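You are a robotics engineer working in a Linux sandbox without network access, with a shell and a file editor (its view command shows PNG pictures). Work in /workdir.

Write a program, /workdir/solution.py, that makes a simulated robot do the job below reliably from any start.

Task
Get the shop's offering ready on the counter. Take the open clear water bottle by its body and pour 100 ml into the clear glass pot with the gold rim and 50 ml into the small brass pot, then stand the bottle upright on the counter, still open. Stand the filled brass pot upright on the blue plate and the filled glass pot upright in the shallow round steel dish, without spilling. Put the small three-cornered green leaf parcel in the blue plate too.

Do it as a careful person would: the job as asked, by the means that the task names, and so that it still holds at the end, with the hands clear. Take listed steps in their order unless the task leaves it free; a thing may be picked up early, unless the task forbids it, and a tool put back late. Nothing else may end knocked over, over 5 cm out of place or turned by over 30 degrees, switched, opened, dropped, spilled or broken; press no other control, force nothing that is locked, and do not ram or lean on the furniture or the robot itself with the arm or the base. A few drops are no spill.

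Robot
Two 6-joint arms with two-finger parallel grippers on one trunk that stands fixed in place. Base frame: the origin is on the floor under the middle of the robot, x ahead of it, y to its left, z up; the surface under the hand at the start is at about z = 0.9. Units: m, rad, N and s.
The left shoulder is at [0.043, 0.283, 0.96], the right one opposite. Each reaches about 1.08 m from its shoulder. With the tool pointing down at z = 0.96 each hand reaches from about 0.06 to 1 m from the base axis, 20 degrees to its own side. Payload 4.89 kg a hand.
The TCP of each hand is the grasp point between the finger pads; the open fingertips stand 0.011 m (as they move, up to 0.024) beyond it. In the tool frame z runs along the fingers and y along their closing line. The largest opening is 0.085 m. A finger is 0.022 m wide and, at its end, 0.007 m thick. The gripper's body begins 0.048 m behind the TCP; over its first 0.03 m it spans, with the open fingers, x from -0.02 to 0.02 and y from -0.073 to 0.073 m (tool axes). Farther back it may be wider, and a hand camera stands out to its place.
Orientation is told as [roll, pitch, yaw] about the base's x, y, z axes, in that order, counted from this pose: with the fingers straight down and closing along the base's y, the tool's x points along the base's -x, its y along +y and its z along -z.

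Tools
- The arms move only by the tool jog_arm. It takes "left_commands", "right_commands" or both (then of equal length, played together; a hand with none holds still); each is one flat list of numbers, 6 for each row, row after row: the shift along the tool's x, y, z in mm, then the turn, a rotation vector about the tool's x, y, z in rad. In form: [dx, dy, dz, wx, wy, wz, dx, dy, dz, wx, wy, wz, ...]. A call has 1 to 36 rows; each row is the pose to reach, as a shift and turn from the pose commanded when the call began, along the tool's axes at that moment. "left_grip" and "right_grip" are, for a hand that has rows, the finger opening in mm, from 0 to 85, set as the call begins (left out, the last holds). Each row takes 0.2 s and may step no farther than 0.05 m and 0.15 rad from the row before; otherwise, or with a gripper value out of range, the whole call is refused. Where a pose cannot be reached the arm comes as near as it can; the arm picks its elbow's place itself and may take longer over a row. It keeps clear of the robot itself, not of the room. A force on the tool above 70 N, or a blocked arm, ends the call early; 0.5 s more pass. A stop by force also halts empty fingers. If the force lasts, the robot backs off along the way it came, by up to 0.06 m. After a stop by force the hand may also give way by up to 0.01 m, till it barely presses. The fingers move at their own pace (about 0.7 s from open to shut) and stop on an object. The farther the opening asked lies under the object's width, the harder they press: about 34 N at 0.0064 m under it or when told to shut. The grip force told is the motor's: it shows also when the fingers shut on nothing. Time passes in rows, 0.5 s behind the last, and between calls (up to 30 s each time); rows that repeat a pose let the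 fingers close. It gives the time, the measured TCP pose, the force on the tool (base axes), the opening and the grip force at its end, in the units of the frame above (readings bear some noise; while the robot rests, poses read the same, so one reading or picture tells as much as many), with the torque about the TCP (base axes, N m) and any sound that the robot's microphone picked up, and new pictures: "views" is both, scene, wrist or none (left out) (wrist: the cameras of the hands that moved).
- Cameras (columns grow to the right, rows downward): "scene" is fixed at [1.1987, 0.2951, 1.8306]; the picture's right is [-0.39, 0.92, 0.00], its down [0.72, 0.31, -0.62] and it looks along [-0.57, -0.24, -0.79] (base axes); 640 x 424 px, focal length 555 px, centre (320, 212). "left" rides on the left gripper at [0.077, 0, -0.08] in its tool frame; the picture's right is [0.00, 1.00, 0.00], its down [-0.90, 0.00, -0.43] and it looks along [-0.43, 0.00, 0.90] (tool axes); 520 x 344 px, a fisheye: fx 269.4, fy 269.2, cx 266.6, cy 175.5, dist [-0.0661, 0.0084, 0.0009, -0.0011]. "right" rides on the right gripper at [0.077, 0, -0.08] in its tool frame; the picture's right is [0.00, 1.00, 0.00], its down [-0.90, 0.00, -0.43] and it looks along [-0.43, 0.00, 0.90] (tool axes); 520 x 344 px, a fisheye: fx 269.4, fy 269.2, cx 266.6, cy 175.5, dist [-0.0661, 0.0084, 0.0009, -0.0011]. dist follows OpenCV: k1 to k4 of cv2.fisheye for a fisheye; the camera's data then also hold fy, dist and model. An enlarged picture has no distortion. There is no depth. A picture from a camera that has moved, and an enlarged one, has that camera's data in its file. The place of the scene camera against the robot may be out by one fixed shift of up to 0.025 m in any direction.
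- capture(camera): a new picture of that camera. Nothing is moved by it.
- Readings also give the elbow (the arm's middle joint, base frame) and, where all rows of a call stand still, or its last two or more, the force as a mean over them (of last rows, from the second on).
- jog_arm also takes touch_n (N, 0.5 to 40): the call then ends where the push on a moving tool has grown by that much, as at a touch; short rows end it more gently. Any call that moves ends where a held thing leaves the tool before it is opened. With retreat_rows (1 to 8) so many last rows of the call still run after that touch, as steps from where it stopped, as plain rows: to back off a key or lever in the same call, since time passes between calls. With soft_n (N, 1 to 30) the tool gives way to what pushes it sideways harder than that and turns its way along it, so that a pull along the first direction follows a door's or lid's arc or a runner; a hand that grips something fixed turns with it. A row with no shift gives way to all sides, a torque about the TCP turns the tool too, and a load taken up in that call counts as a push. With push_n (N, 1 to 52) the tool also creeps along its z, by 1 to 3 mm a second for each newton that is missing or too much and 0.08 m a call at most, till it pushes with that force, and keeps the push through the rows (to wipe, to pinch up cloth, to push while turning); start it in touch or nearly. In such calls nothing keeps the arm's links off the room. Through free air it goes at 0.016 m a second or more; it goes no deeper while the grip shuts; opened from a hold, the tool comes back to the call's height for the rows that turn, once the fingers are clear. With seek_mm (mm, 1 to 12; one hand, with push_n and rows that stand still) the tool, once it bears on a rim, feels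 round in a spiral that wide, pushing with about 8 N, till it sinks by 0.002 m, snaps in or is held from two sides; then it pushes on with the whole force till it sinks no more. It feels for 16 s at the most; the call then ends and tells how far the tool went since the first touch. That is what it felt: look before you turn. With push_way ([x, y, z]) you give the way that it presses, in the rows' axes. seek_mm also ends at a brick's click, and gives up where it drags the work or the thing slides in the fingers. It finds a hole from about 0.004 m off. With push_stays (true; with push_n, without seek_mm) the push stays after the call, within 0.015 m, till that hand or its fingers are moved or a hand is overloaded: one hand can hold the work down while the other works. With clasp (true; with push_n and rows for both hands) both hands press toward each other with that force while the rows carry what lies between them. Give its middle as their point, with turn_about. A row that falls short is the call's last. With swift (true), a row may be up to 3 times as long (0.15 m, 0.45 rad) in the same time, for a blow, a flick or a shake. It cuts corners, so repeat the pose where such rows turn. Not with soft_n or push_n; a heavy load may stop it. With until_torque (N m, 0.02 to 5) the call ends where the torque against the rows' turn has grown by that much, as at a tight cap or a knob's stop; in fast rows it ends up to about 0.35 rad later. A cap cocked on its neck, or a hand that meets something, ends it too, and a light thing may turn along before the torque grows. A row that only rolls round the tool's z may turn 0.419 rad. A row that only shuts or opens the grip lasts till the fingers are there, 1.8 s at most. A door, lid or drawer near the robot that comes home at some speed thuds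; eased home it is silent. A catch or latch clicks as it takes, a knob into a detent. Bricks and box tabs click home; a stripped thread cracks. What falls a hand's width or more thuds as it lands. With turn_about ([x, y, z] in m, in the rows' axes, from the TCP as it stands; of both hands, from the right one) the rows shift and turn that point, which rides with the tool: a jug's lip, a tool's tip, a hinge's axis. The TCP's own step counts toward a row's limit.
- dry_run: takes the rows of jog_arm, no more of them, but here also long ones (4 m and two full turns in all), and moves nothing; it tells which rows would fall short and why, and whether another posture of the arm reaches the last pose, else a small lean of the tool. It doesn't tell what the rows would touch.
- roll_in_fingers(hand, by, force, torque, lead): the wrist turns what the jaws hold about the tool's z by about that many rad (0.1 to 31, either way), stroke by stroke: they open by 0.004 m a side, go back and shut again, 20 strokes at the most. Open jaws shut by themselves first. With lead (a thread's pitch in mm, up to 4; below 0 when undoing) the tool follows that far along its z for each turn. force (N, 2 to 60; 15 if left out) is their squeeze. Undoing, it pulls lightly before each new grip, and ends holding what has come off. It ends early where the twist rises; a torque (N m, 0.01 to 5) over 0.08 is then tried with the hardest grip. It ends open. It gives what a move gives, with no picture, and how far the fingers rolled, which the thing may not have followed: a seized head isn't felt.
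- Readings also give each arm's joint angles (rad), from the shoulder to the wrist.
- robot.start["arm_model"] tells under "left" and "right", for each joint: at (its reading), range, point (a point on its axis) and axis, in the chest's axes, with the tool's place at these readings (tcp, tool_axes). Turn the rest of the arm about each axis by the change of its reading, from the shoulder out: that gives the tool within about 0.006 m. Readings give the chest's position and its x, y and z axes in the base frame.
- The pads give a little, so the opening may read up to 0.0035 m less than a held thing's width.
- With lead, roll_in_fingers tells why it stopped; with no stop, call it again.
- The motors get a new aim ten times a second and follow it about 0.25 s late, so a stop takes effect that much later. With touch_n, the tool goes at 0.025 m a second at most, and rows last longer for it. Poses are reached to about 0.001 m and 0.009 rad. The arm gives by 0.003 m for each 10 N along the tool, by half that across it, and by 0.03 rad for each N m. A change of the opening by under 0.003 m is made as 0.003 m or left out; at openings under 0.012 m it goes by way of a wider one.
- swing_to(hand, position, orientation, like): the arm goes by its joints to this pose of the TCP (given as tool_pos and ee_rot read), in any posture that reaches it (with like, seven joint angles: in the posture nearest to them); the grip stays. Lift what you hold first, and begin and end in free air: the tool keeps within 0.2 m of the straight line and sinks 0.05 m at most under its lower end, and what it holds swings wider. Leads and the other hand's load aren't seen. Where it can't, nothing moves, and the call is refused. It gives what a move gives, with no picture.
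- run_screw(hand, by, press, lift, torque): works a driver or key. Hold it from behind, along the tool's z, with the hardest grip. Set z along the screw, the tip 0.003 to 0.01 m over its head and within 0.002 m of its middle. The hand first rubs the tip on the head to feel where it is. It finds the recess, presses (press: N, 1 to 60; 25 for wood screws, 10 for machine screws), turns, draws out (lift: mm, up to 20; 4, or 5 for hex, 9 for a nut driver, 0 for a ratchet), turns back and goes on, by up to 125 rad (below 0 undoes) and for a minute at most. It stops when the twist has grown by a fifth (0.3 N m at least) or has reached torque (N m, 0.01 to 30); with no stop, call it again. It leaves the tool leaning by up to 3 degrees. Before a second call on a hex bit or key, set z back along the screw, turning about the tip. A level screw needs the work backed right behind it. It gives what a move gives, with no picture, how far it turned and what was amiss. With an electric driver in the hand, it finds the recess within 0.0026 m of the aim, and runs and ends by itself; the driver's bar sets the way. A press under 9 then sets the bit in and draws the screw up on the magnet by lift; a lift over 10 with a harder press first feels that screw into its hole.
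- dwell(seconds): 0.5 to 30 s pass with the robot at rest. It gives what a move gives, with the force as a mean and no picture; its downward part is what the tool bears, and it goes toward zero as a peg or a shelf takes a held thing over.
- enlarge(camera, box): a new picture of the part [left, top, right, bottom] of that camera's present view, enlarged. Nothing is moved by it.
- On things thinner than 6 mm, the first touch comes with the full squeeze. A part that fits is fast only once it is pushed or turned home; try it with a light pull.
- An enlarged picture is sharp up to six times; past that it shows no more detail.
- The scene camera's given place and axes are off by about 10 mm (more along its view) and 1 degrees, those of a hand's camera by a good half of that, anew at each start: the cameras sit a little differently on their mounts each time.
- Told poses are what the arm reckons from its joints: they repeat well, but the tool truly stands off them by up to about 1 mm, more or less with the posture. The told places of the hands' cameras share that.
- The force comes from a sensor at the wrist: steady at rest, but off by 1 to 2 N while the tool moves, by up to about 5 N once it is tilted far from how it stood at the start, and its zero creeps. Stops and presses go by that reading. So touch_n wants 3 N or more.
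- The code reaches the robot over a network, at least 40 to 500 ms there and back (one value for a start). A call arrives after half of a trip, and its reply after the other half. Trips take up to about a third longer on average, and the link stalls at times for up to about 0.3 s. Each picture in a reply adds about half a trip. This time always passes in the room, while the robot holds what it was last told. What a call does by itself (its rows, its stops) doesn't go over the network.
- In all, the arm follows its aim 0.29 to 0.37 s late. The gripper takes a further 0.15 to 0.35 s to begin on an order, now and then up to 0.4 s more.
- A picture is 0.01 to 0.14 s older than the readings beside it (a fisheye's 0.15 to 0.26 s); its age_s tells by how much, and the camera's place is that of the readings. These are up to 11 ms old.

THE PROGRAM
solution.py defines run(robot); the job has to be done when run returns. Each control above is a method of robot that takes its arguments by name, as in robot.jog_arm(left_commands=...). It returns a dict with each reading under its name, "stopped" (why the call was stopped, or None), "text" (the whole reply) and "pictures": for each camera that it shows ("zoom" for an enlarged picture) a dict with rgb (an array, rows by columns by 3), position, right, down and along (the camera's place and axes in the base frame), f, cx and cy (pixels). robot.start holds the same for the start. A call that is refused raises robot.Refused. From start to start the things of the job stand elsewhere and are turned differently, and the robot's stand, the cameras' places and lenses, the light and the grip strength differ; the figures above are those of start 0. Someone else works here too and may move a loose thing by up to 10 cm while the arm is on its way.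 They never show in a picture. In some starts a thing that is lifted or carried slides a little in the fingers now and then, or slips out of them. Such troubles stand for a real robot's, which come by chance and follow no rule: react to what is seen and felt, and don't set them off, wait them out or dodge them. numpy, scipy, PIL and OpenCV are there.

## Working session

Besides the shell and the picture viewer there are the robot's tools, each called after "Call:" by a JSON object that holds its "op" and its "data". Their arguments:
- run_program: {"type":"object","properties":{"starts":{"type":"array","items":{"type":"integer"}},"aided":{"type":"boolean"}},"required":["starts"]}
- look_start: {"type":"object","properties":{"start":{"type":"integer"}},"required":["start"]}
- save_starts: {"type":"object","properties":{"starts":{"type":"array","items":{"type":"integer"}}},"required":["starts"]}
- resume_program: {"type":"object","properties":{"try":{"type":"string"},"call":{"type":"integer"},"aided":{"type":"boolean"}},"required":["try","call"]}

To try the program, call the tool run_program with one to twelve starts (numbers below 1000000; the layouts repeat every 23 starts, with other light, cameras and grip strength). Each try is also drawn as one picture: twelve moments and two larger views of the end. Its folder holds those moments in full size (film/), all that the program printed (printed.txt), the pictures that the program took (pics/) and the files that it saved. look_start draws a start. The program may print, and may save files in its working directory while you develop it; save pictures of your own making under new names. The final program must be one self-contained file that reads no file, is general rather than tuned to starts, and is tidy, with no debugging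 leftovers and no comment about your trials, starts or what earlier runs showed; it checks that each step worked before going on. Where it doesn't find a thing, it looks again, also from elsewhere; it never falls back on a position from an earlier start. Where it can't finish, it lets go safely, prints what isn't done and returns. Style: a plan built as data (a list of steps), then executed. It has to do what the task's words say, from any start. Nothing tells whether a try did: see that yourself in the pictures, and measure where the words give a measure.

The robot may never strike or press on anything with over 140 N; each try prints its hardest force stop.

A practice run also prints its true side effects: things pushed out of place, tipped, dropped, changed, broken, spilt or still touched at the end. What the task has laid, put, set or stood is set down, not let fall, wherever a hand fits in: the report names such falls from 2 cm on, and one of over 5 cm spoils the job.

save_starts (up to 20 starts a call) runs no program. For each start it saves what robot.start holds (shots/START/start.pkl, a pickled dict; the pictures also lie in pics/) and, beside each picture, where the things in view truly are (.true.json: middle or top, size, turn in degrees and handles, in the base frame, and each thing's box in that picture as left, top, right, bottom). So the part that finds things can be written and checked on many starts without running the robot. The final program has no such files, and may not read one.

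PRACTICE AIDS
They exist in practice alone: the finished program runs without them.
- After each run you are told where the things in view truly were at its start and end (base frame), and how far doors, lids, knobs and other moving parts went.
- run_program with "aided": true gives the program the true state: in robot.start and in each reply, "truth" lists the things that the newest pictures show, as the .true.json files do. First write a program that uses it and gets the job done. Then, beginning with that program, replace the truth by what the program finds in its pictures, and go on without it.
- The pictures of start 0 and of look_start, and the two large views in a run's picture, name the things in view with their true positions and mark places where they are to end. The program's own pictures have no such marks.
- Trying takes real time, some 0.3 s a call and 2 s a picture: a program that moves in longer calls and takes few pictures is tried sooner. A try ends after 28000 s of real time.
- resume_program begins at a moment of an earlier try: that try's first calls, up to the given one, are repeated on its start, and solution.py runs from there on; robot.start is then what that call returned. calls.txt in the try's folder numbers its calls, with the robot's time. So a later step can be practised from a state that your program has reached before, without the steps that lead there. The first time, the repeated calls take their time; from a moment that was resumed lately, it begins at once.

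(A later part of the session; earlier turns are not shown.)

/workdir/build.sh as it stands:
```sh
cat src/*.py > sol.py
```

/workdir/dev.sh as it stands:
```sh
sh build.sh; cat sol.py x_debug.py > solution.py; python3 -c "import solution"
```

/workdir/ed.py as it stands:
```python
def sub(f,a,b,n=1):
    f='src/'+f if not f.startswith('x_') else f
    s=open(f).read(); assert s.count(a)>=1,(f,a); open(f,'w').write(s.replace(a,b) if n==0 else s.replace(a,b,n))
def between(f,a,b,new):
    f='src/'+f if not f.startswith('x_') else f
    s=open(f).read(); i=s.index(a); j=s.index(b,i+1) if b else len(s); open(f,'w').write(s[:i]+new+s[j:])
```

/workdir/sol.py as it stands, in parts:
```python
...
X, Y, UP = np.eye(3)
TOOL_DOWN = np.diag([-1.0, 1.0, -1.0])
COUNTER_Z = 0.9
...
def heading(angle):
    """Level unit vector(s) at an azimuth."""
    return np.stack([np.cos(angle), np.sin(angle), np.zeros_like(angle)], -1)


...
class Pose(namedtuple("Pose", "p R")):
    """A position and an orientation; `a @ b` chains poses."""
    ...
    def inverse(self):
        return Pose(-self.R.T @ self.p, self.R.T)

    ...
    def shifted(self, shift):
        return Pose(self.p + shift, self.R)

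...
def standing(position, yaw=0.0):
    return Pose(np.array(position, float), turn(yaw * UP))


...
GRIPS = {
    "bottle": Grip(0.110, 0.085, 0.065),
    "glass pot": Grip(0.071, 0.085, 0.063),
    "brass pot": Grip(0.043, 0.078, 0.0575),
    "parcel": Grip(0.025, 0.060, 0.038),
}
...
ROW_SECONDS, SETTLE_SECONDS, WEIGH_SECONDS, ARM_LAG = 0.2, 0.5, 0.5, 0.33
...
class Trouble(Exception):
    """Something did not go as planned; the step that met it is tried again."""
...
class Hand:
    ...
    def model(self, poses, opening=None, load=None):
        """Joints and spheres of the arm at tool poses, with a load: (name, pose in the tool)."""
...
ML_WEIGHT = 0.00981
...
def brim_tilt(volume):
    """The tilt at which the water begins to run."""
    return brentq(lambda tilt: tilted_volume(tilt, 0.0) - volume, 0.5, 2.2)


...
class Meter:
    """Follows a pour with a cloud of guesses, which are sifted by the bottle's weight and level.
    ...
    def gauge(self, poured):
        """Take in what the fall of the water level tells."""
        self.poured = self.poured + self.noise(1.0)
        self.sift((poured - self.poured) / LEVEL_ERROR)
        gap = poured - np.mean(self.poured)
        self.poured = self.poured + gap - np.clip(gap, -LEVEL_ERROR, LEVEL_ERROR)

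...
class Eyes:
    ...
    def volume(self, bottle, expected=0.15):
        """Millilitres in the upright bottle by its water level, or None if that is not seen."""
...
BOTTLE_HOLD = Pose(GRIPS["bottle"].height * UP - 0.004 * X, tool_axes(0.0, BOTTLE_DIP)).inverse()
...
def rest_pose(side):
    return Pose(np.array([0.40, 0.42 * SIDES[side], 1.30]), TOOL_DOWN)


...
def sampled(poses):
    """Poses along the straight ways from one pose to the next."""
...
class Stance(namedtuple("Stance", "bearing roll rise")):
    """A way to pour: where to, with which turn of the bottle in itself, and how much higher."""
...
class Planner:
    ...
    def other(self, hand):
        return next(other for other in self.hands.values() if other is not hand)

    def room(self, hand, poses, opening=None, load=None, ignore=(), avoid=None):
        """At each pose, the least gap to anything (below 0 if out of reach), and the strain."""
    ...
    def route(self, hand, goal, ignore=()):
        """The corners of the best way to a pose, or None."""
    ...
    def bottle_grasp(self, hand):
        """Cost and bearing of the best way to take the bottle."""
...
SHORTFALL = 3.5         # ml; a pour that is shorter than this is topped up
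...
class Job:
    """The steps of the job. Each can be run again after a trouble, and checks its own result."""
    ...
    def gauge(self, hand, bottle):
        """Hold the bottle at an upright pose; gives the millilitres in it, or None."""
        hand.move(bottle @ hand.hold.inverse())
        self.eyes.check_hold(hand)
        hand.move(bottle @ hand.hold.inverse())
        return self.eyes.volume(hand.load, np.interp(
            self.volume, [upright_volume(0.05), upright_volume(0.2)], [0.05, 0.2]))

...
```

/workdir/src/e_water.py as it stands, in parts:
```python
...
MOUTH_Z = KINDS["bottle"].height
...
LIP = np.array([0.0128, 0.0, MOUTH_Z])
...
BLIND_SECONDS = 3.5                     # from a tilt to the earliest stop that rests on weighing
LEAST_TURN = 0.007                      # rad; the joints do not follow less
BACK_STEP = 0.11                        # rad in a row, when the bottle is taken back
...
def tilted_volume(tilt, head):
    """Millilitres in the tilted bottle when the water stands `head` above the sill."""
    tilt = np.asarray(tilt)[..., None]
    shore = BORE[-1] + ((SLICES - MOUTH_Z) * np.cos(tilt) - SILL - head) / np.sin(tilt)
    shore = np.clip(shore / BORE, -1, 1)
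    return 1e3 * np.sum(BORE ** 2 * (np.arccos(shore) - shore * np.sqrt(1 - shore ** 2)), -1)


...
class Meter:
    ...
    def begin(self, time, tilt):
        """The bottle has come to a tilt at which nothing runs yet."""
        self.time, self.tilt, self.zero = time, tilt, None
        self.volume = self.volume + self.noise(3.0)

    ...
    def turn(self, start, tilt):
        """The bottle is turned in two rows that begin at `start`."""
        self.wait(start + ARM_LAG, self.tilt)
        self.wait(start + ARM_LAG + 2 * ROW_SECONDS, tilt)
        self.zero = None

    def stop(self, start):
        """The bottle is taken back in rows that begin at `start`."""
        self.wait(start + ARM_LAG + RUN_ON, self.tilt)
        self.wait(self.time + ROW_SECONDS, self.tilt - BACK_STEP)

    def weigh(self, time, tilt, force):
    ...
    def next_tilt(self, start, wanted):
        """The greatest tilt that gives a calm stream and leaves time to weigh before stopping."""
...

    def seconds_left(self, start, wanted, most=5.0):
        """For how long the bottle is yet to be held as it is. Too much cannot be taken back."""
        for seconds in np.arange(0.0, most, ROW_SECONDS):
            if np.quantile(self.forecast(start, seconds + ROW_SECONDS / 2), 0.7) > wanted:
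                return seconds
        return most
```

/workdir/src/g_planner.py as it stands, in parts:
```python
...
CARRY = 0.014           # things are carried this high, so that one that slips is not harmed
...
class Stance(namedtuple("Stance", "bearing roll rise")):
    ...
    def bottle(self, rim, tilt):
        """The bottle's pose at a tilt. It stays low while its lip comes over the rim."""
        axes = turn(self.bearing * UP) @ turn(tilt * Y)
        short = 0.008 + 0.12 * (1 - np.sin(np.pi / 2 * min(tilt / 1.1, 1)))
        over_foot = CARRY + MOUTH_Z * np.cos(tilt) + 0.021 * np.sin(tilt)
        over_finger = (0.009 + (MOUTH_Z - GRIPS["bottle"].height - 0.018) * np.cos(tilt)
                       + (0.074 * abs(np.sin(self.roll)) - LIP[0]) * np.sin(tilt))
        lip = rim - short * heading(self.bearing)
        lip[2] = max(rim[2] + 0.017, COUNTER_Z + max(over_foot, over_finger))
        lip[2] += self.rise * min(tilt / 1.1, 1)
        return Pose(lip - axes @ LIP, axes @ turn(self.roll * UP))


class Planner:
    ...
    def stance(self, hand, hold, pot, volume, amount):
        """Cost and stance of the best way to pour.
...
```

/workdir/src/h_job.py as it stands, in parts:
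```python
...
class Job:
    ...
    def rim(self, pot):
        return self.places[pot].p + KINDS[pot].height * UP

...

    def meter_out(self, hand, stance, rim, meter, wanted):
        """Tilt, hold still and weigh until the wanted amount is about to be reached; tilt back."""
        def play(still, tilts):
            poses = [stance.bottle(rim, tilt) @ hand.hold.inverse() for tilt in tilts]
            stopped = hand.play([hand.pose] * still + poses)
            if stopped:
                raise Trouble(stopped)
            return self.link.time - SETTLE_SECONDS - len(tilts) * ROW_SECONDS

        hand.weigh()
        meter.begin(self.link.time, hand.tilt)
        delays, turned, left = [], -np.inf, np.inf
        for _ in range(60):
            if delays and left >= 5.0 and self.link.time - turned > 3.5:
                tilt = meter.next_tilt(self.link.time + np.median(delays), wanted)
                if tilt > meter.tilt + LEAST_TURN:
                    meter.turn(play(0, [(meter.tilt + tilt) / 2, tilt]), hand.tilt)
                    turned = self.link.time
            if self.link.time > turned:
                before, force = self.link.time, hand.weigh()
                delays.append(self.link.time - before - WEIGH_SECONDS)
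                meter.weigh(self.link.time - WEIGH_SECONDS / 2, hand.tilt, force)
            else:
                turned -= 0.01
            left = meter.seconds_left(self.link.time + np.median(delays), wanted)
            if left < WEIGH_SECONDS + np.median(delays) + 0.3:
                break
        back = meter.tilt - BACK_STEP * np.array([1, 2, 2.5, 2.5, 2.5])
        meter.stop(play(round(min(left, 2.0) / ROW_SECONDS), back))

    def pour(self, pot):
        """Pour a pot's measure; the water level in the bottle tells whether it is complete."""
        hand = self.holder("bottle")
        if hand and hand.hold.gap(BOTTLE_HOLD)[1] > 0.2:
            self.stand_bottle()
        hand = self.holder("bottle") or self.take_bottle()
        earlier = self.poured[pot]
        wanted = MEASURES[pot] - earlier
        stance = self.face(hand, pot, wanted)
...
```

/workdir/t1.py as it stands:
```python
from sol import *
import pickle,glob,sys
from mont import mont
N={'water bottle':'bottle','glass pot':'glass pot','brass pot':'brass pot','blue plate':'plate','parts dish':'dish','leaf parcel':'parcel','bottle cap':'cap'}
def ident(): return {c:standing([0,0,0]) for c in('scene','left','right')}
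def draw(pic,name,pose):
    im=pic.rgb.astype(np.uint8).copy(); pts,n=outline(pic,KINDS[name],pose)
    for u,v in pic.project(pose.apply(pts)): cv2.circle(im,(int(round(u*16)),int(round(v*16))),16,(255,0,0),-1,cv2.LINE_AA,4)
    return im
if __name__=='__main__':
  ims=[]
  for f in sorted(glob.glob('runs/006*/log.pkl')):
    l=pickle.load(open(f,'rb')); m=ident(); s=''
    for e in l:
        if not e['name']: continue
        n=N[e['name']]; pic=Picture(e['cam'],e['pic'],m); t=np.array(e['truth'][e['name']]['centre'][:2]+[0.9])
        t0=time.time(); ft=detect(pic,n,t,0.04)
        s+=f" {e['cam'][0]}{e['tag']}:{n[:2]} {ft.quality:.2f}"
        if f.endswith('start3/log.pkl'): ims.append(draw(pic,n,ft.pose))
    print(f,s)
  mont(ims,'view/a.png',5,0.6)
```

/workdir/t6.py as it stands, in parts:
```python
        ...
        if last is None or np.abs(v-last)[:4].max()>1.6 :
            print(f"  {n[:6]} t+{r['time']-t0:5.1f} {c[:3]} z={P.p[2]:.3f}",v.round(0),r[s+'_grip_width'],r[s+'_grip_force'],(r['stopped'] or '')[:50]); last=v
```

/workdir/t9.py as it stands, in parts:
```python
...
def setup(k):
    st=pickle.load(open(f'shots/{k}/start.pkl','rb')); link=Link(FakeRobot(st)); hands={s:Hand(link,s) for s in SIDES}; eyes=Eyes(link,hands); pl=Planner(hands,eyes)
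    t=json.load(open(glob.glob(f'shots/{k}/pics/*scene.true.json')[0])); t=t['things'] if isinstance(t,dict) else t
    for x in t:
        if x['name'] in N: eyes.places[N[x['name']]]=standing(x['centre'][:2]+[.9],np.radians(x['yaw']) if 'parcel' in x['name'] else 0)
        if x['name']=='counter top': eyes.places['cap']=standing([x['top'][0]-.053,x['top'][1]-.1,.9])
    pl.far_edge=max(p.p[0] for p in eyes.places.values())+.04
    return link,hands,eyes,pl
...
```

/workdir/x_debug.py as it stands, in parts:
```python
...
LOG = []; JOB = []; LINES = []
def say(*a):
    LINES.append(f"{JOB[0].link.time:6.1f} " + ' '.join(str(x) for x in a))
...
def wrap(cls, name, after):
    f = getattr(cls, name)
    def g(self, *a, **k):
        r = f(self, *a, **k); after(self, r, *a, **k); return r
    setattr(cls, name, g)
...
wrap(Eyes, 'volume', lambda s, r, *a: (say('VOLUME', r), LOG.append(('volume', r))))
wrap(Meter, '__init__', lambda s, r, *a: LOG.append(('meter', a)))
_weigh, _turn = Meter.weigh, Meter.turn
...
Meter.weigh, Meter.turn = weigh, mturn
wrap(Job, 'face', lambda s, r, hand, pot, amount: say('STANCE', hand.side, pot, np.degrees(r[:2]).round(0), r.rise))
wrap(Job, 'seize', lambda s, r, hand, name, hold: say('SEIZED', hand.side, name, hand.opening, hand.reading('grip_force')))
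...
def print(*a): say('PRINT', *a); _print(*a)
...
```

```bash
cd /workdir && cat > /tmp/e1.py <<'EOF'
from ed import *
between('h_job.py','    def meter_out(','    def pour(','''    def meter_out(self, hand, stance, rim, meter, wanted):
        """Tilt, hold still and weigh until the wanted amount is about to be reached; tilt back."""
        link = self.link

        def play(tilts, still=0):
            """Go through tilts after some rows at rest; gives the time at which they began."""
            poses = [stance.bottle(rim, tilt) @ hand.hold.inverse() for tilt in tilts]
            stopped = hand.play([hand.pose] * still + poses)
            if stopped:
                raise Trouble(stopped)
            return link.time - SETTLE_SECONDS - len(tilts) * ROW_SECONDS

        hand.weigh()
        meter.begin(link.time, hand.tilt)
        delays, turned = [], -np.inf
        for _ in range(60):
            before, force = link.time, hand.weigh()
            delays.append(link.time - before - WEIGH_SECONDS)
            delay = np.median(delays)
            meter.weigh(link.time - WEIGH_SECONDS / 2, hand.tilt, force)
            left = meter.seconds_left(link.time + delay, wanted)
            if left >= FORESIGHT and link.time - turned > BLIND_SECONDS:
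                tilt = meter.next_tilt(link.time + delay, wanted)
                if tilt > meter.tilt + LEAST_TURN:
                    meter.turn(play([(meter.tilt + tilt) / 2, tilt]), hand.tilt)
                    turned = link.time
                    left = meter.seconds_left(link.time + delay, wanted)
            if left < WEIGH_SECONDS + delay + ROW_SECONDS:
                break
        back = meter.tilt - BACK_STEP * np.array([1, 2, 2.5, 2.5, 2.5])
        meter.stop(play(back, still=round(min(left, 2.0) / ROW_SECONDS)))

''')
sub('e_water.py','''    def seconds_left(self, start, wanted, most=5.0):''','''    def seconds_left(self, start, wanted):''')
sub('e_water.py','np.arange(0.0, most, ROW_SECONDS)','np.arange(0.0, FORESIGHT, ROW_SECONDS)')
sub('e_water.py','        return most','        return FORESIGHT')
sub('e_water.py','LEAST_TURN = ','FORESIGHT = 5.0                         # seconds for which a pour is reckoned ahead\nLEAST_TURN = ')
between('g_planner.py','        axes = turn(self.bearing','        return Pose(lip','''        axes = turn(self.bearing * UP) @ turn(tilt * Y)
        leaning = min(tilt / 1.1, 1)
        over_foot = CARRY + MOUTH_Z * np.cos(tilt) + 0.021 * np.sin(tilt)
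        over_finger = (0.013 + (MOUTH_Z - GRIPS["bottle"].height - 0.018) * np.cos(tilt)
                       + (0.074 * abs(np.sin(self.roll)) - LIP[0]) * np.sin(tilt))
        drop = max(0.017, COUNTER_Z + max(over_foot, over_finger) - rim[2]) + self.rise * leaning
        short = 0.06 * np.sqrt(min(drop, 0.045)) + 0.12 * (1 - np.sin(np.pi / 2 * leaning))
        lip = rim - short * heading(self.bearing) + drop * UP
''')
between('x_debug.py',"wrap(Meter, '__init__'","wrap(Job, 'face'",'''wrap(Meter, 'begin', lambda s, r, t, tilt: (LOG.append(('meter', (float(s.volume.mean()), tilt, t))), say(f'  begin {np.degrees(tilt):.2f} poured {s.poured.mean():.1f}')))
def _state(s): return f'poured {s.poured.mean():.1f}+-{s.poured.std():.1f} excess {s.volume.mean()-tilted_volume(s.tilt,0.):.0f}+-{s.volume.std():.0f}'
wrap(Meter, 'weigh', lambda s, r, t, tilt, f: (LOG.append(('weigh', t, f)), say(f'  weigh {f:.2f} {np.degrees(tilt):.2f}', _state(s))))
wrap(Meter, 'turn', lambda s, r, t, tilt: len(s.poured) > 500 and (LOG.append(('turn', t, .4, tilt)), say(f'  turn {np.degrees(tilt):.2f}', _state(s))))
wrap(Meter, 'stop', lambda s, r, t: len(s.poured) > 500 and (LOG.append(('turn', t, .2, s.tilt)), say('  DOSE', _state(s))))
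wrap(Meter, 'gauge', lambda s, r, p: say(f'  GAUGE {p:.1f} ->', _state(s)))
''')
EOF
python3 /tmp/e1.py && sh build.sh && cat t16.py | head -40 && python3 t9.py
```

```text
# fit the flow model to logged pours, with measured tilts
from rl import *
def tool(r,s): return Pose(np.array(r[s+'_tool_pos']),Rotation.from_euler('xyz',r[s+'_ee_rot']).as_matrix()@TOOL_DOWN)
def episodes(run):
    L=pickle.load(open(run,'rb')); eps=[]; ep=None; vol=None; hold=BOTTLE_HOLD
    for e in L:
        if e[0]=='call':
            last=e
            if e[1]=='jog_arm': side='left' if 'left_commands' in e[2] else 'right'
        elif e[0]=='hold': hold=Pose(*e[1])
        elif e[0]=='volume':
            if ep and ep['ev']: ep['after']=e[1]; eps.append(ep)
            ep=None; vol=e[1]
        elif e[0]=='meter': ep=dict(run=run.split('/')[1],before=vol,ev=[],args=e[1])
        elif e[0] in('weigh','turn') and ep:
            tl=np.arccos((tool(last[3],side)@hold).R[2,2])
            ep['ev'].append((e[0],e[1],e[2],tl if e[0]=='weigh' or e[2]>.3 else e[3]))
    return eps
def simulate(ep,off,rate,power,lag):
    ev=ep['ev']; T=[ev[0][1]-1]; A=[ev[0][3]]
    for k,e in enumerate(ev):
        if e[0]=='turn':
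            nxt=ev[k+1][3] if k+1<len(ev) else e[3]
            T+=[e[1]+lag,e[1]+lag+e[2]]; A+=[A[-1],nxt]
    ts=np.arange(T[0],T[-1]+.3,.04); a=np.interp(ts,T,A); ag=np.linspace(a.min(),a.max()+1e-3,40)
    brim=np.interp(a,ag,tv(ag,0.)); full=np.interp(a,ag,tv(ag,.005)); V=ep['before']+off; out=[]
    for b,f in zip(brim,full): out.append(V); V-=.04*rate*(max(V-b,0)/(f-b))**power
    p=out[0]-np.array(out); res=[]; seg=[]
    for e in ev[1:]+[('turn',)]:
        if e[0]=='weigh': seg.append(e[2]/.00981-np.interp(e[1],ts,p))
        elif seg: res+=list(np.array(seg)-np.mean(seg)); seg=[]
    return np.array(res),p[-1]
def tv(tilt,head):
    tilt, head = np.asarray(tilt)[..., None], np.asarray(head)[..., None]
    shore = np.clip((BORE[-1] + ((SLICES - MOUTH_Z) * np.cos(tilt) - head) / np.sin(tilt))/BORE,-1,1)
    return 1e3 * np.sum(BORE ** 2 * (np.arccos(shore) - shore * np.sqrt(1 - shore ** 2)), -1)
if __name__=='__main__':
    eps=[e for a in sys.argv[1:] for r in sorted(glob.glob(f'runs/{a}*/log.pkl')) for e in episodes(r) if e['before'] and e.get('after') and not (e['run']=='012_start5' and e['before']<300)]
    def res(x,show=False):
        o=[]
 0 | l g  0.7  -30 g  2.1  -30,-90, 0 b  3.4   15, 90, 0 | r g  0.8   45 g  1.5    0, 90, 0 b  3.4   30, 90, 0 0.7
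 1 | l g  0.7  -45 g  1.5  -60,-90, 0 b  1.8  -15, 90, 0 | r g  0.8    0 g  0.7    0, 90, 0 b  1.6   30, 90, 0 1.2
 2 | l g  0.7  -15 g  1.6  -60,-90, 0 b  3.6  -15,-90,18 | r g  0.7   30 g  0.7    0, 90, 0 b  3.4   30, 90, 0 0.7
 3 | l g  0.7  -45 g  6.2   30,-70, 0 b  1.0  -15,-90, 0 | r g  0.7    0 g  1.0    0, 90, 0 b  1.2   45, 90, 0 1.4
 4 | l g  0.7  -45 g  1.6  -45,-90, 0 b  1.9    0, 90, 0 | r g  0.7   30 g  1.0    0, 90, 0 b  1.9   30, 90, 0 1.5
 5 | l g  0.7  -45 g  2.0  -30, 90, 0 b  2.9  -15,-90, 0 | r g  0.7   15 g  1.2   15, 90, 0 b  7.3   90,-70, 0 1.4
 6 | l g  0.8  -45 g  2.7  -30,-90, 0 b  5.6   15, 82, 0 | r g  0.7   30 g  1.3   15, 90, 0 b  2.4   30,-90, 0 1.5
 7 | l g  0.7  -45 g  1.5  -45,-90, 0 b  1.9    0, 90, 0 | r g  0.7   30 g  1.8   15, 90, 0 b  7.0   45,-70, 0 1.4
 8 | l g  0.7  -30 g  1.5  -45,-90, 0 b  3.5  -15,-90, 0 | r g  0.7   15 g  0.6    0, 90, 0 b  3.6   45, 90, 0 1.4
 9 | l g  0.8  -45 g  6.8   15,-70, 0 b  1.3  -30,-90, 0 | r g  0.8   30 g  1.3   15, 90, 0 b  1.2   30, 90, 0 1.4
10 | l g  0.8  -60 g  2.9  -30,-90, 0 b  1.9  -15,-90, 0 | r g  0.7   30 g  1.8    0,-90, 0 b  1.0   30, 90, 0 1.4
11 | l g  0.8  -30 g  6.0   15,-70, 0 b  5.9   45,-70, 0 | r g  0.7   15 g  0.9  -15, 90, 0 b  1.4   30, 90, 0 1.4
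12 | l g  0.7  -30 g  1.9  -60,-90, 0 b  0.9  -15,-90, 0 | r g  0.7    0 g  0.7    0, 90, 0 b  1.6   45, 90, 0 1.5
13 | l g  0.8  -15 g  2.0  -45,-90, 0 b  0.7    0,-90, 0 | r g  0.7   15 g  0.9    0, 90, 0 b  1.5   45, 90, 0 1.5
14 | l g  0.8  -45 g  6.3   30,-70, 0 b  5.8   45,-70, 0 | r g  0.7   15 g  2.0  -15,-90, 0 b  1.5   30, 90, 0 1.5
15 | l g  0.7  -45 g  2.5  -45, 90, 0 b  1.7  -30,-90, 0 | r g  0.7    0 g  1.6    0, 90, 0 b  1.9   30,-90, 0 1.3
16 | l g  0.7  -15 g  1.6  -45,-90, 0 b  5.8  -75, 70, 0 | r g  0.7   30 g  1.7    0, 90, 0 b  4.5   30, 90, 0 0.7
17 | l g  0.7  -45 g  1.6  -45,-90, 0 b  1.8    0, 90, 0 | r g  0.7   30 g  1.0    0, 90, 0 b  1.8   45, 90, 0 0.7
18 | l g  2.0  -90 g  5.1  -30,-82, 8 b  1.1  -30,-90, 0 | r g  1.7  105 g  0.8    0, 90, 0 b  1.8   30,-90, 0 0.7
19 | l g  0.7  -30 g  4.0  -30,-90,18 b  1.7  -15,-90, 0 | r g  0.9   60 g  4.9   45, 90, 0 b  7.0   15, 70, 0 0.7
20 | l g  0.7    0 g  4.4  -30, 82, 0 b  4.2  -15,-90, 8 | r g  0.7   45 g  1.9   15,-90, 0 b  6.4   15, 70, 0 0.7
21 | l g  0.7  -60 g  7.5   15,-70, 0 b  1.7  -15,-90, 0 | r g  1.0    0 g  1.1   15, 90, 0 b  1.6   30, 90, 0 0.7
22 | l g  0.8  -30 g  6.1   30,-70, 0 b  5.4   15, 82, 0 | r g  0.7   30 g  1.9    0,-90, 0 b  3.8   45, 90, 0 0.7
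```

```bash
cd /workdir && cat > t20.py <<'EOF'
# offline test of the meter on a model pour
import sys,time
from sol import *
import sol
class Sim:
    def __init__(s,V,rng):
        s.rng=rng; s.V=V; s.out=0; s.time=0; s.T=[-1.]; s.A=[0.]; s.off=rng.normal(0,6); s.rate=11.2*(1+rng.normal(0,.06)); s.lag=rng.uniform(.29,.37)
        s.trip=rng.uniform(.04,.5); s.zero=0; s.hold=standing([0,0,0]); s.link=s; s.jit=0; s.maxq=0; s.ag=np.linspace(.8,2,300); s.b=tilted_volume(s.ag,0.); s.f=tilted_volume(s.ag,.005); s.calls=0
    def adv(s,d):
        n=max(1,int(d/.03)); o=[]
        for k in range(n):
            s.time+=d/n; a=np.interp(s.time-s.lag,s.T,s.A); a=max(a,np.interp(s.time-s.lag-.3,s.T,s.A)); b=np.interp(a,s.ag,s.b); f=np.interp(a,s.ag,s.f)
            q=s.rate*(max(s.V+s.off+s.jit-b,0)/(f-b))**2; s.maxq=max(q,s.maxq); s.V-=q*d/n; s.out+=q*d/n; s.zero+=s.rng.normal(0,1.1*np.sqrt(d/n)); o.append(s.out+s.zero)
        return np.mean(o)
    def net(s): s.adv(s.trip*(1+s.rng.exponential(.2))+.05+(s.rng.random()<.03)*.3); s.calls+=1
    @property
    def tilt(s): return s.A[-1]
    @property
    def pose(s): return Pose(np.zeros(3),turn(s.tilt*Y))
    def weigh(s): s.net(); return (s.adv(.5)+s.rng.normal(0,1.1))*ML_WEIGHT
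    def play(s,poses):
        s.net(); s.T.append(s.time); s.A.append(s.A[-1]); e=s.rng.normal(0,.003); a0=s.A[-1]
        for k,p in enumerate(poses):
            a=np.arccos(p.R[2,2]); s.T.append(s.time+.2*(k+1)); s.A.append(a+e*(abs(a-a0)>1e-4))
        s.adv(.2*len(poses)+.5); s.zero=s.rng.normal(0,20)
def trial(seed,want):
    rng=np.random.default_rng(seed); V=rng.uniform(400,620)-(100 if want==50 else 0); s=Sim(V,rng); m=Meter(V); st=Stance(0,np.pi/2,0); e0=rng.normal(0,1.2)
    for k in range(4):
        s.T+=[s.time,s.time+.01]; s.A+=[0,brim_tilt(np.mean(m.volume))-.06]; s.jit=rng.normal(0,3); s.adv(3)
        Job.meter_out(s,s,st,np.array([0,0,1.]),m,want)
        s.adv(1); m.gauge(s.out+e0+rng.normal(0,1.2))
        if np.mean(m.poured)>want-SHORTFALL: break
    return s.out-want,k,s.maxq,s.calls,np.mean(m.poured)-s.out
if __name__=='__main__':
    from multiprocessing import Pool
    for want in (100,50):
        r=np.array(Pool().starmap(trial,[(i,want) for i in range(120)]))
        print(want,'err mean',r[:,0].mean().round(1),'sd',r[:,0].std().round(1),'range',r[:,0].min().round(1),r[:,0].max().round(1),'topups',np.bincount(r[:,1].astype(int)),'maxq',r[:,2].mean().round(),r[:,2].max().round(),'calls',r[:,3].mean().round(),'est sd',r[:,4].std().round(1))
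EOF
nproc; time python3 t20.py
```

```text
2
100 err mean 0.1 sd 3.4 range -8.5 16.4 topups [74 44  2] maxq 12.0 18.0 calls 28.0 est sd 1.7
50 err mean -0.1 sd 2.9 range -7.9 11.8 topups [82 36  2] maxq 10.0 16.0 calls 18.0 est sd 1.5
real	1m34.567s
user	2m55.288s
sys	0m0.732s
```

```bash
cd /workdir && sh dev.sh && python3 -c "import solution"
```

```text
(no output)
```

Call:
{"op": "run_program", "data": {"starts": [0,5,46,115], "aided": true}}

```text
start 0: the program ran to its end; ended at 175 s after 140 calls; force stops 0; side effects: none; picture: runs/013_start0/film.png
truly, at the start (base frame, m): water bottle middle [0.647, 0.05, 1.041], turned -74.0 degrees; glass pot middle [0.683, -0.223, 0.934], turned 20.0 degrees; brass pot middle [0.74, 0.186, 0.93], turned 148.0 degrees; counter top top [0.823, 0.05, 0.9], turned -90.0 degrees; blue plate middle [0.714, 0.422, 0.913], turned -95.0 degrees; parts dish middle [0.668, -0.387, 0.911], turned -117.0 degrees; leaf parcel middle [0.533, 0.241, 0.91], turned 128.0 degrees
truly, at the end (base frame, m): water bottle middle [0.652, -0.013, 1.041], turned -74.0 degrees; glass pot middle [0.683, -0.223, 0.934], turned 20.0 degrees; brass pot middle [0.74, 0.186, 0.93], turned 148.0 degrees; counter top top [0.823, 0.05, 0.9], turned -90.0 degrees; blue plate middle [0.714, 0.422, 0.913], turned -95.0 degrees; parts dish middle [0.668, -0.387, 0.911], turned -117.0 degrees; leaf parcel middle [0.533, 0.241, 0.91], turned 128.0 degrees
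truly, parts that move: large silver reel bail turns from 0 (shut) to 118 (open) degrees: -0 at the start, -0 to -0 on the way, -0 at the end; large silver reel rotor turns from 0 (shut) to 360 (open) degrees: 0 at the start, 0 to 0 on the way, 0 at the end; medium silver reel rotor turns from 0 (shut) to 360 (open) degrees: -0 at the start, -0 to -0 on the way, -0 at the end
pour 100 ml into the glass pot: there is no free way for the right hand
pour 100 ml into the glass pot: there is no free way for the right hand
pour 100 ml into the glass pot: there is no free way for the right hand
pour 100 ml into the glass pot: there is no free way for the right hand
pour 100 ml into the glass pot: there is no free way for the right hand
Not done: pour 100 ml into the glass pot; pour 50 ml into the brass pot; stand the bottle on the counter; stand the brass pot on the plate; stand the glass pot in the dish; put the parcel in the plate; clear the hands and check the offering

start 5: the program ran to its end; ended at 211 s after 138 calls; force stops 0; side effects: none; picture: runs/013_start5/film.png
truly, at the start (base frame, m): water bottle middle [0.562, -0.026, 1.041], turned 93.0 degrees; glass pot middle [0.596, -0.141, 0.934], turned -150.0 degrees; brass pot middle [0.684, 0.163, 0.93], turned -9.0 degrees; counter top top [0.823, 0.1, 0.9], turned -90.0 degrees; blue plate middle [0.662, 0.4, 0.913], turned 116.0 degrees; parts dish middle [0.64, -0.316, 0.911], turned 167.0 degrees; leaf parcel middle [0.552, 0.106, 0.91], turned -143.0 degrees
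truly, at the end (base frame, m): water bottle middle [0.726, -0.065, 1.041], turned 66.0 degrees; glass pot middle [0.596, -0.141, 0.934], turned -150.0 degrees; brass pot middle [0.684, 0.163, 0.93], turned -9.0 degrees; counter top top [0.823, 0.1, 0.9], turned -90.0 degrees; blue plate middle [0.662, 0.4, 0.913], turned 116.0 degrees; parts dish middle [0.64, -0.316, 0.911], turned 167.0 degrees; leaf parcel middle [0.552, 0.106, 0.91], turned -143.0 degrees
truly, parts that move: large silver reel bail turns from 0 (shut) to 118 (open) degrees: -0 at the start, -0 to -0 on the way, -0 at the end; large silver reel rotor turns from 0 (shut) to 360 (open) degrees: 0 at the start, 0 to 0 on the way, 0 at the end
pour 100 ml into the glass pot: there is no free way for the left hand
pour 100 ml into the glass pot: there is no free way for the left hand
pour 100 ml into the glass pot: there is no free way for the left hand
pour 100 ml into the glass pot: there is no free way for the left hand
pour 100 ml into the glass pot: there is no free way for the left hand
Not done: pour 100 ml into the glass pot; pour 50 ml into the brass pot; stand the bottle on the counter; stand the brass pot on the plate; stand the glass pot in the dish; put the parcel in the plate; clear the hands and check the offering

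start 46: the program ran to its end; ended at 142 s after 138 calls; force stops 0; side effects: none; picture: runs/013_start46/film.png
truly, at the start (base frame, m): water bottle middle [0.647, 0.05, 1.041], turned -74.0 degrees; glass pot middle [0.683, -0.223, 0.934], turned 20.0 degrees; brass pot middle [0.74, 0.186, 0.93], turned 148.0 degrees; counter top top [0.823, 0.05, 0.9], turned -90.0 degrees; blue plate middle [0.714, 0.422, 0.913], turned -95.0 degrees; parts dish middle [0.668, -0.387, 0.911], turned -117.0 degrees; leaf parcel middle [0.533, 0.241, 0.91], turned 128.0 degrees
truly, at the end (base frame, m): water bottle middle [0.652, -0.011, 1.041], turned -74.0 degrees; glass pot middle [0.683, -0.223, 0.934], turned 20.0 degrees; brass pot middle [0.74, 0.186, 0.93], turned 148.0 degrees; counter top top [0.823, 0.05, 0.9], turned -90.0 degrees; blue plate middle [0.714, 0.422, 0.913], turned -95.0 degrees; parts dish middle [0.668, -0.387, 0.911], turned -117.0 degrees; leaf parcel middle [0.533, 0.241, 0.91], turned 128.0 degrees
truly, parts that move: large silver reel bail turns from 0 (shut) to 118 (open) degrees: -0 at the start, -0 to -0 on the way, -0 at the end; large silver reel rotor turns from 0 (shut) to 360 (open) degrees: 0 at the start, 0 to 0 on the way, 0 at the end; medium silver reel rotor turns from 0 (shut) to 360 (open) degrees: -0 at the start, -0 to -0 on the way, -0 at the end
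pour 100 ml into the glass pot: there is no free way for the right hand
pour 100 ml into the glass pot: there is no free way for the right hand
pour 100 ml into the glass pot: there is no free way for the right hand
pour 100 ml into the glass pot: there is no free way for the right hand
pour 100 ml into the glass pot: there is no free way for the right hand
Not done: pour 100 ml into the glass pot; pour 50 ml into the brass pot; stand the bottle on the counter; stand the brass pot on the plate; stand the glass pot in the dish; put the parcel in the plate; clear the hands and check the offering

start 115: the program ran to its end; ended at 130 s after 141 calls; force stops 0; side effects: none; picture: runs/013_start115/film.png
truly, at the start (base frame, m): water bottle middle [0.647, 0.05, 1.041], turned -74.0 degrees; glass pot middle [0.683, -0.223, 0.934], turned 20.0 degrees; brass pot middle [0.74, 0.186, 0.93], turned 148.0 degrees; counter top top [0.823, 0.051, 0.9], turned -90.0 degrees; blue plate middle [0.714, 0.422, 0.913], turned -95.0 degrees; parts dish middle [0.668, -0.387, 0.911], turned -117.0 degrees; leaf parcel middle [0.533, 0.242, 0.91], turned 128.0 degrees; bottle cap middle [0.77, -0.05, 0.908], turned -90.0 degrees
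truly, at the end (base frame, m): water bottle middle [0.653, -0.013, 1.041], turned -74.0 degrees; glass pot middle [0.683, -0.223, 0.934], turned 20.0 degrees; brass pot middle [0.74, 0.186, 0.93], turned 148.0 degrees; counter top top [0.823, 0.051, 0.9], turned -90.0 degrees; blue plate middle [0.714, 0.422, 0.913], turned -95.0 degrees; parts dish middle [0.668, -0.387, 0.911], turned -117.0 degrees; leaf parcel middle [0.533, 0.242, 0.91], turned 128.0 degrees
truly, parts that move: large silver reel bail turns from 0 (shut) to 118 (open) degrees: -0 at the start, -0 to -0 on the way, -0 at the end; large silver reel rotor turns from 0 (shut) to 360 (open) degrees: 0 at the start, 0 to 0 on the way, 0 at the end; medium silver reel rotor turns from 0 (shut) to 360 (open) degrees: -0 at the start, -0 to -0 on the way, -0 at the end
pour 100 ml into the glass pot: there is no free way for the right hand
pour 100 ml into the glass pot: there is no free way for the right hand
pour 100 ml into the glass pot: there is no free way for the right hand
pour 100 ml into the glass pot: there is no free way for the right hand
pour 100 ml into the glass pot: there is no free way for the right hand
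Not done: pour 100 ml into the glass pot; pour 50 ml into the brass pot; stand the bottle on the counter; stand the brass pot on the plate; stand the glass pot in the dish; put the parcel in the plate; clear the hands and check the offering
```

```bash
cd /workdir; grep -v "  see\|  at " runs/013_start0/log.txt | cut -c1-260 | head -50; grep -v "  see\|  at " runs/013_start5/log.txt | cut -c1-260 | head -40
```

```text
   0.0 STEP find the things
   3.9   route left [0.53 0.24 1.34] (1, np.float64(1.34))
   6.4   route right [ 0.53 -0.24  1.34] (1, np.float64(1.34))
   9.0 SEARCH ['bottle', 'glass pot', 'brass pot', 'plate', 'dish', 'parcel', 'cap'] missing []
   9.0   route left [0.6  0.42 1.29] (1, np.float64(1.29))
  30.1   route right [ 0.6  -0.42  1.29] (1, np.float64(1.29))
  35.2 STEP pour 100 ml into the glass pot
  35.2   level left [0.1404 0.5965] 445.2 #53
  35.2   level right [0.1422 0.6566] 451.0 #54
  35.2   level scene [0.144  0.7336] 456.8 #55
  35.2 VOLUME 449.4878374138509
  35.2   route left [0.4  0.42 1.3 ] (1, np.float64(1.3))
  57.2   route right [ 0.59 -0.01  1.01] (1, np.float64(1.01))
  69.5 SEIZED right bottle 0.0645 33.4
  69.5   route left [0.61 0.11 1.27] (1, np.float64(1.273))
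  79.1   route right [ 0.54 -0.23  1.02] None
  79.1   route left [0.4  0.42 1.3 ] (1, np.float64(1.3))
  85.5   route right [ 0.54 -0.23  1.02] None
  85.5 PRINT pour 100 ml into the glass pot: there is no free way for the right hand
  85.5   route left [0.61 0.09 1.27] (1, np.float64(1.273))
  95.3   route right [ 0.54 -0.26  1.02] None
  95.3   route left [0.4  0.42 1.3 ] (1, np.float64(1.3))
 101.8   route right [ 0.54 -0.26  1.02] None
 101.8 PRINT pour 100 ml into the glass pot: there is no free way for the right hand
 101.8   route left [0.7  0.08 1.27] (1, np.float64(1.273))
 112.2   route right [ 0.54 -0.26  1.02] None
 112.2   route left [0.4  0.42 1.3 ] (1, np.float64(1.3))
 119.4   route right [ 0.54 -0.26  1.02] None
 119.4 PRINT pour 100 ml into the glass pot: there is no free way for the right hand
 119.4   route left [0.61 0.11 1.27] (1, np.float64(1.273))
 129.1   route right [ 0.54 -0.23  1.02] None
 129.1   route left [0.4  0.42 1.3 ] (1, np.float64(1.3))
 135.4   route right [ 0.54 -0.23  1.02] None
 135.4 PRINT pour 100 ml into the glass pot: there is no free way for the right hand
 135.4   route left [0.53 0.08 1.27] (1, np.float64(1.273))
 144.6   route right [ 0.54 -0.26  1.02] None
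 144.6   route left [0.4  0.42 1.3 ] (1, np.float64(1.3))
 150.8   route right [ 0.54 -0.26  1.02] None
 150.8 PRINT pour 100 ml into the glass pot: there is no free way for the right hand
 150.8 POURED {'glass pot': 0.0, 'brass pot': 0.0}
 150.8 STEP let go
 154.2   route right [ 0.65 -0.01  1.02] (3, np.float64(1.024))
 158.2   ring left 0.3 [ 0.6531 -0.0107  1.1816] #130
 158.2   ring scene 0.54 [ 0.6559 -0.0079  1.185 ] #131
 158.2   hold turn 0.37 ring [1.  0.  0.2] w 0.0645 err [1.4 1.3 0.1] 0.7 1
 163.5   lower True [ 0.6493 -0.0144  1.0102]
 170.1   route right [ 0.4  -0.42  1.3 ] (1, np.float64(1.3))
 175.1 PRINT Not done: pour 100 ml into the glass pot; pour 50 ml into the brass pot; stand the bottle on the counter; stand the brass pot on the plate; stand the glass pot in the dish; put the parcel in the plate; clear the hands and check the offering
 175.1 REAL 193 CPU 22 PICS 91
   0.0 STEP find the things
   4.2   route left [0.53 0.24 1.34] (1, np.float64(1.34))
   6.6   route right [ 0.53 -0.24  1.34] (1, np.float64(1.34))
  10.0 SEARCH ['bottle', 'glass pot', 'brass pot', 'plate', 'dish', 'parcel', 'cap'] missing []
  10.0   route left [0.6  0.42 1.29] (1, np.float64(1.29))
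  37.1   route right [ 0.6  -0.42  1.29] (1, np.float64(1.29))
  42.5 STEP pour 100 ml into the glass pot
  42.5   level right [0.1328 0.6399] 420.8 #51
  42.5   level left [0.1322 0.7217] 418.9 #52
  42.5   level scene [0.132  0.6676] 418.2 #53
  42.5 VOLUME 419.3131213831745
  42.5   route right [ 0.4  -0.42  1.3 ] (1, np.float64(1.3))
  69.3   route left [0.49 0.02 1.01] (1, np.float64(1.01))
  82.8 SEIZED left bottle 0.0656 21.6
  82.8   route right [ 0.59 -0.32  1.23] (1, np.float64(1.225))
  94.7   route left [ 0.47 -0.07  1.02] None
  94.7   route right [ 0.4  -0.42  1.3 ] (1, np.float64(1.3))
 102.7   route left [ 0.47 -0.07  1.02] None
 102.7 PRINT pour 100 ml into the glass pot: there is no free way for the left hand
 102.7   route right [ 0.59 -0.32  1.23] (1, np.float64(1.225))
 114.7   route left [ 0.47 -0.07  1.02] None
 114.7   route right [ 0.4  -0.42  1.3 ] (1, np.float64(1.3))
 122.7   route left [ 0.47 -0.07  1.02] None
 122.7 PRINT pour 100 ml into the glass pot: there is no free way for the left hand
 122.7   route right [ 0.64 -0.3   1.23] (1, np.float64(1.225))
 135.2   route left [ 0.47 -0.07  1.02] None
 135.2   route right [ 0.4  -0.42  1.3 ] (1, np.float64(1.3))
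 143.2   route left [ 0.47 -0.07  1.02] None
 143.2 PRINT pour 100 ml into the glass pot: there is no free way for the left hand
 143.2   route right [ 0.59 -0.32  1.23] (1, np.float64(1.225))
 155.3   route left [ 0.47 -0.07  1.02] None
 155.3   route right [ 0.4  -0.42  1.3 ] (1, np.float64(1.3))
 163.4   route left [ 0.47 -0.07  1.02] None
 163.4 PRINT pour 100 ml into the glass pot: there is no free way for the left hand
 163.4   route right [ 0.62 -0.43  1.27] (1, np.float64(1.272))
 175.5   route left [ 0.47 -0.07  1.02] None
 175.5   route right [ 0.4  -0.42  1.3 ] (1, np.float64(1.3))
 183.6   route left [ 0.47 -0.07  1.02] None
 183.6 PRINT pour 100 ml into the glass pot: there is no free way for the left hand
 183.6 POURED {'glass pot': 0.0, 'brass pot': 0.0}
```

```bash
cd /workdir && cat > t21.py <<'EOF'
from t9 import *
def put(link,side,pose,w=None):
    link.readings={**link.readings,side+'_tool_pos':list(pose.p),side+'_ee_rot':list(Rotation.from_matrix(pose.R@TOOL_DOWN.T).as_euler('xyz'))}
    if w: link.readings[side+'_grip_width']=w
if __name__=='__main__':
  for k,side in((0,'right'),(5,'left')):
    link,hands,eyes,pl=setup(k); h=hands[side]; o=pl.other(h); put(link,o.side,rest_pose(o.side))
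    c,b=pl.bottle_grasp(h); place=eyes.places.pop('bottle'); h.held,h.hold,h.origin='bottle',BOTTLE_HOLD,place
    put(link,side,standing(place.p+CARRY*UP,b)@BOTTLE_HOLD.inverse(),.065)
    c,st=pl.stance(h,h.hold,'glass pot',440,100); rim=eyes.places['glass pot'].p+.069*UP
    goal=st.bottle(rim,0)@h.hold.inverse(); print(k,np.degrees(b),c,np.degrees(st[:2]),goal.p,pl.route(h,goal))
    for lift in (0,.12):
        ps=sampled([h.pose,h.pose.shifted(lift*UP),goal.shifted(lift*UP),goal]); g,s=pl.room(h,ps); j,_=h.model(ps)
        print((g*1e3).round()); print(j[::3].round(2))
EOF
python3 t21.py
```

```text
0 45.0 1.3760896380087215 [ 0. 90.] [ 0.53747208 -0.227       1.024     ] None
[   99.    99.   103.   101.   101.    95.    84.    76.    71.    68.
    65. -1000. -1000. -1000.    56.    59.    66.    66.]
[[ 0.37  0.54  1.91  3.6   1.19 -0.16]
 [ 0.27  0.48  2.    3.6   1.   -0.26]
 [ 0.11  0.41  2.11  3.49  0.72 -0.47]
 [-0.05  0.3   2.2   3.15  0.49 -0.85]
 [-0.19  0.14  2.19  2.37  0.38 -1.53]
 [-0.31  0.1   2.05  1.58  0.46 -2.19]]
[   99.    99.   100.   103.   108.   115.   123.   133.   148.   162.
   162.   155.   142.   131.   120.   111.   104. -1000. -1000. -1000.
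    94.    97.   101.    89.    78.    71.    66.    66.    66.]
[[ 0.37  0.54  1.91  3.6   1.19 -0.16]
 [ 0.37  0.44  1.88  3.48  1.19 -0.16]
 [ 0.37  0.36  1.84  3.36  1.19 -0.16]
 [ 0.27  0.27  1.91  3.29  1.   -0.26]
 [ 0.11  0.18  2.    3.15  0.72 -0.47]
 [-0.05  0.07  2.07  2.79  0.49 -0.85]
 [-0.19 -0.04  2.02  2.01  0.38 -1.53]
 [-0.31 -0.02  1.84  1.25  0.46 -2.19]
 [-0.35  0.03  1.87  1.19  0.51 -2.34]
 [-0.35  0.09  1.97  1.36  0.51 -2.34]]
5 315.0 2.009319900939159 [330.  90.] [ 0.46796912 -0.07170014  1.024     ] None
[   40.    40.    39.    39.    38.    38.    38.    39.    40.    41.
    42.    43.    45.    47. -1000. -1000. -1000. -1000.    55.    51.
    50.    50.]
[[ 0.39  0.41  2.15  3.72  1.2  -0.16]
 [ 0.51  0.41  2.15  3.75  1.49 -0.03]
 [ 0.69  0.45  2.08  3.69  1.93  0.15]
 [ 0.83  0.5   1.96  3.5   2.32  0.38]
 [ 0.93  0.53  1.83  3.09  2.62  0.77]
 [ 0.98  0.52  1.66  2.24  2.76  1.49]
 [ 0.99  0.62  1.31  1.34  2.67  2.21]
 [ 0.98  0.74  1.06  0.96  2.55  2.49]]
[   40.    40.    40.    44.    50.    60.    71.    84.    83.    83.
    83.    83.    83.    83.    84.    84.    85.    86.    87.    88.
 -1000. -1000. -1000. -1000.    63.    54.    51.    51.    51.    51.
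    51.    50.    50.]
[[ 0.39  0.41  2.15  3.72  1.2  -0.16]
 [ 0.39  0.29  2.12  3.57  1.2  -0.16]
 [ 0.39  0.19  2.07  3.42  1.2  -0.16]
 [ 0.51  0.17  2.05  3.41  1.49 -0.03]
 [ 0.69  0.22  1.98  3.36  1.93  0.15]
 [ 0.83  0.29  1.87  3.2   2.32  0.38]
 [ 0.93  0.35  1.73  2.8   2.62  0.77]
 [ 0.98  0.39  1.51  1.97  2.76  1.49]
 [ 0.99  0.55  1.1   1.06  2.67  2.21]
 [ 0.98  0.71  0.85  0.73  2.55  2.49]
 [ 0.98  0.72  0.99  0.87  2.55  2.49]]
```

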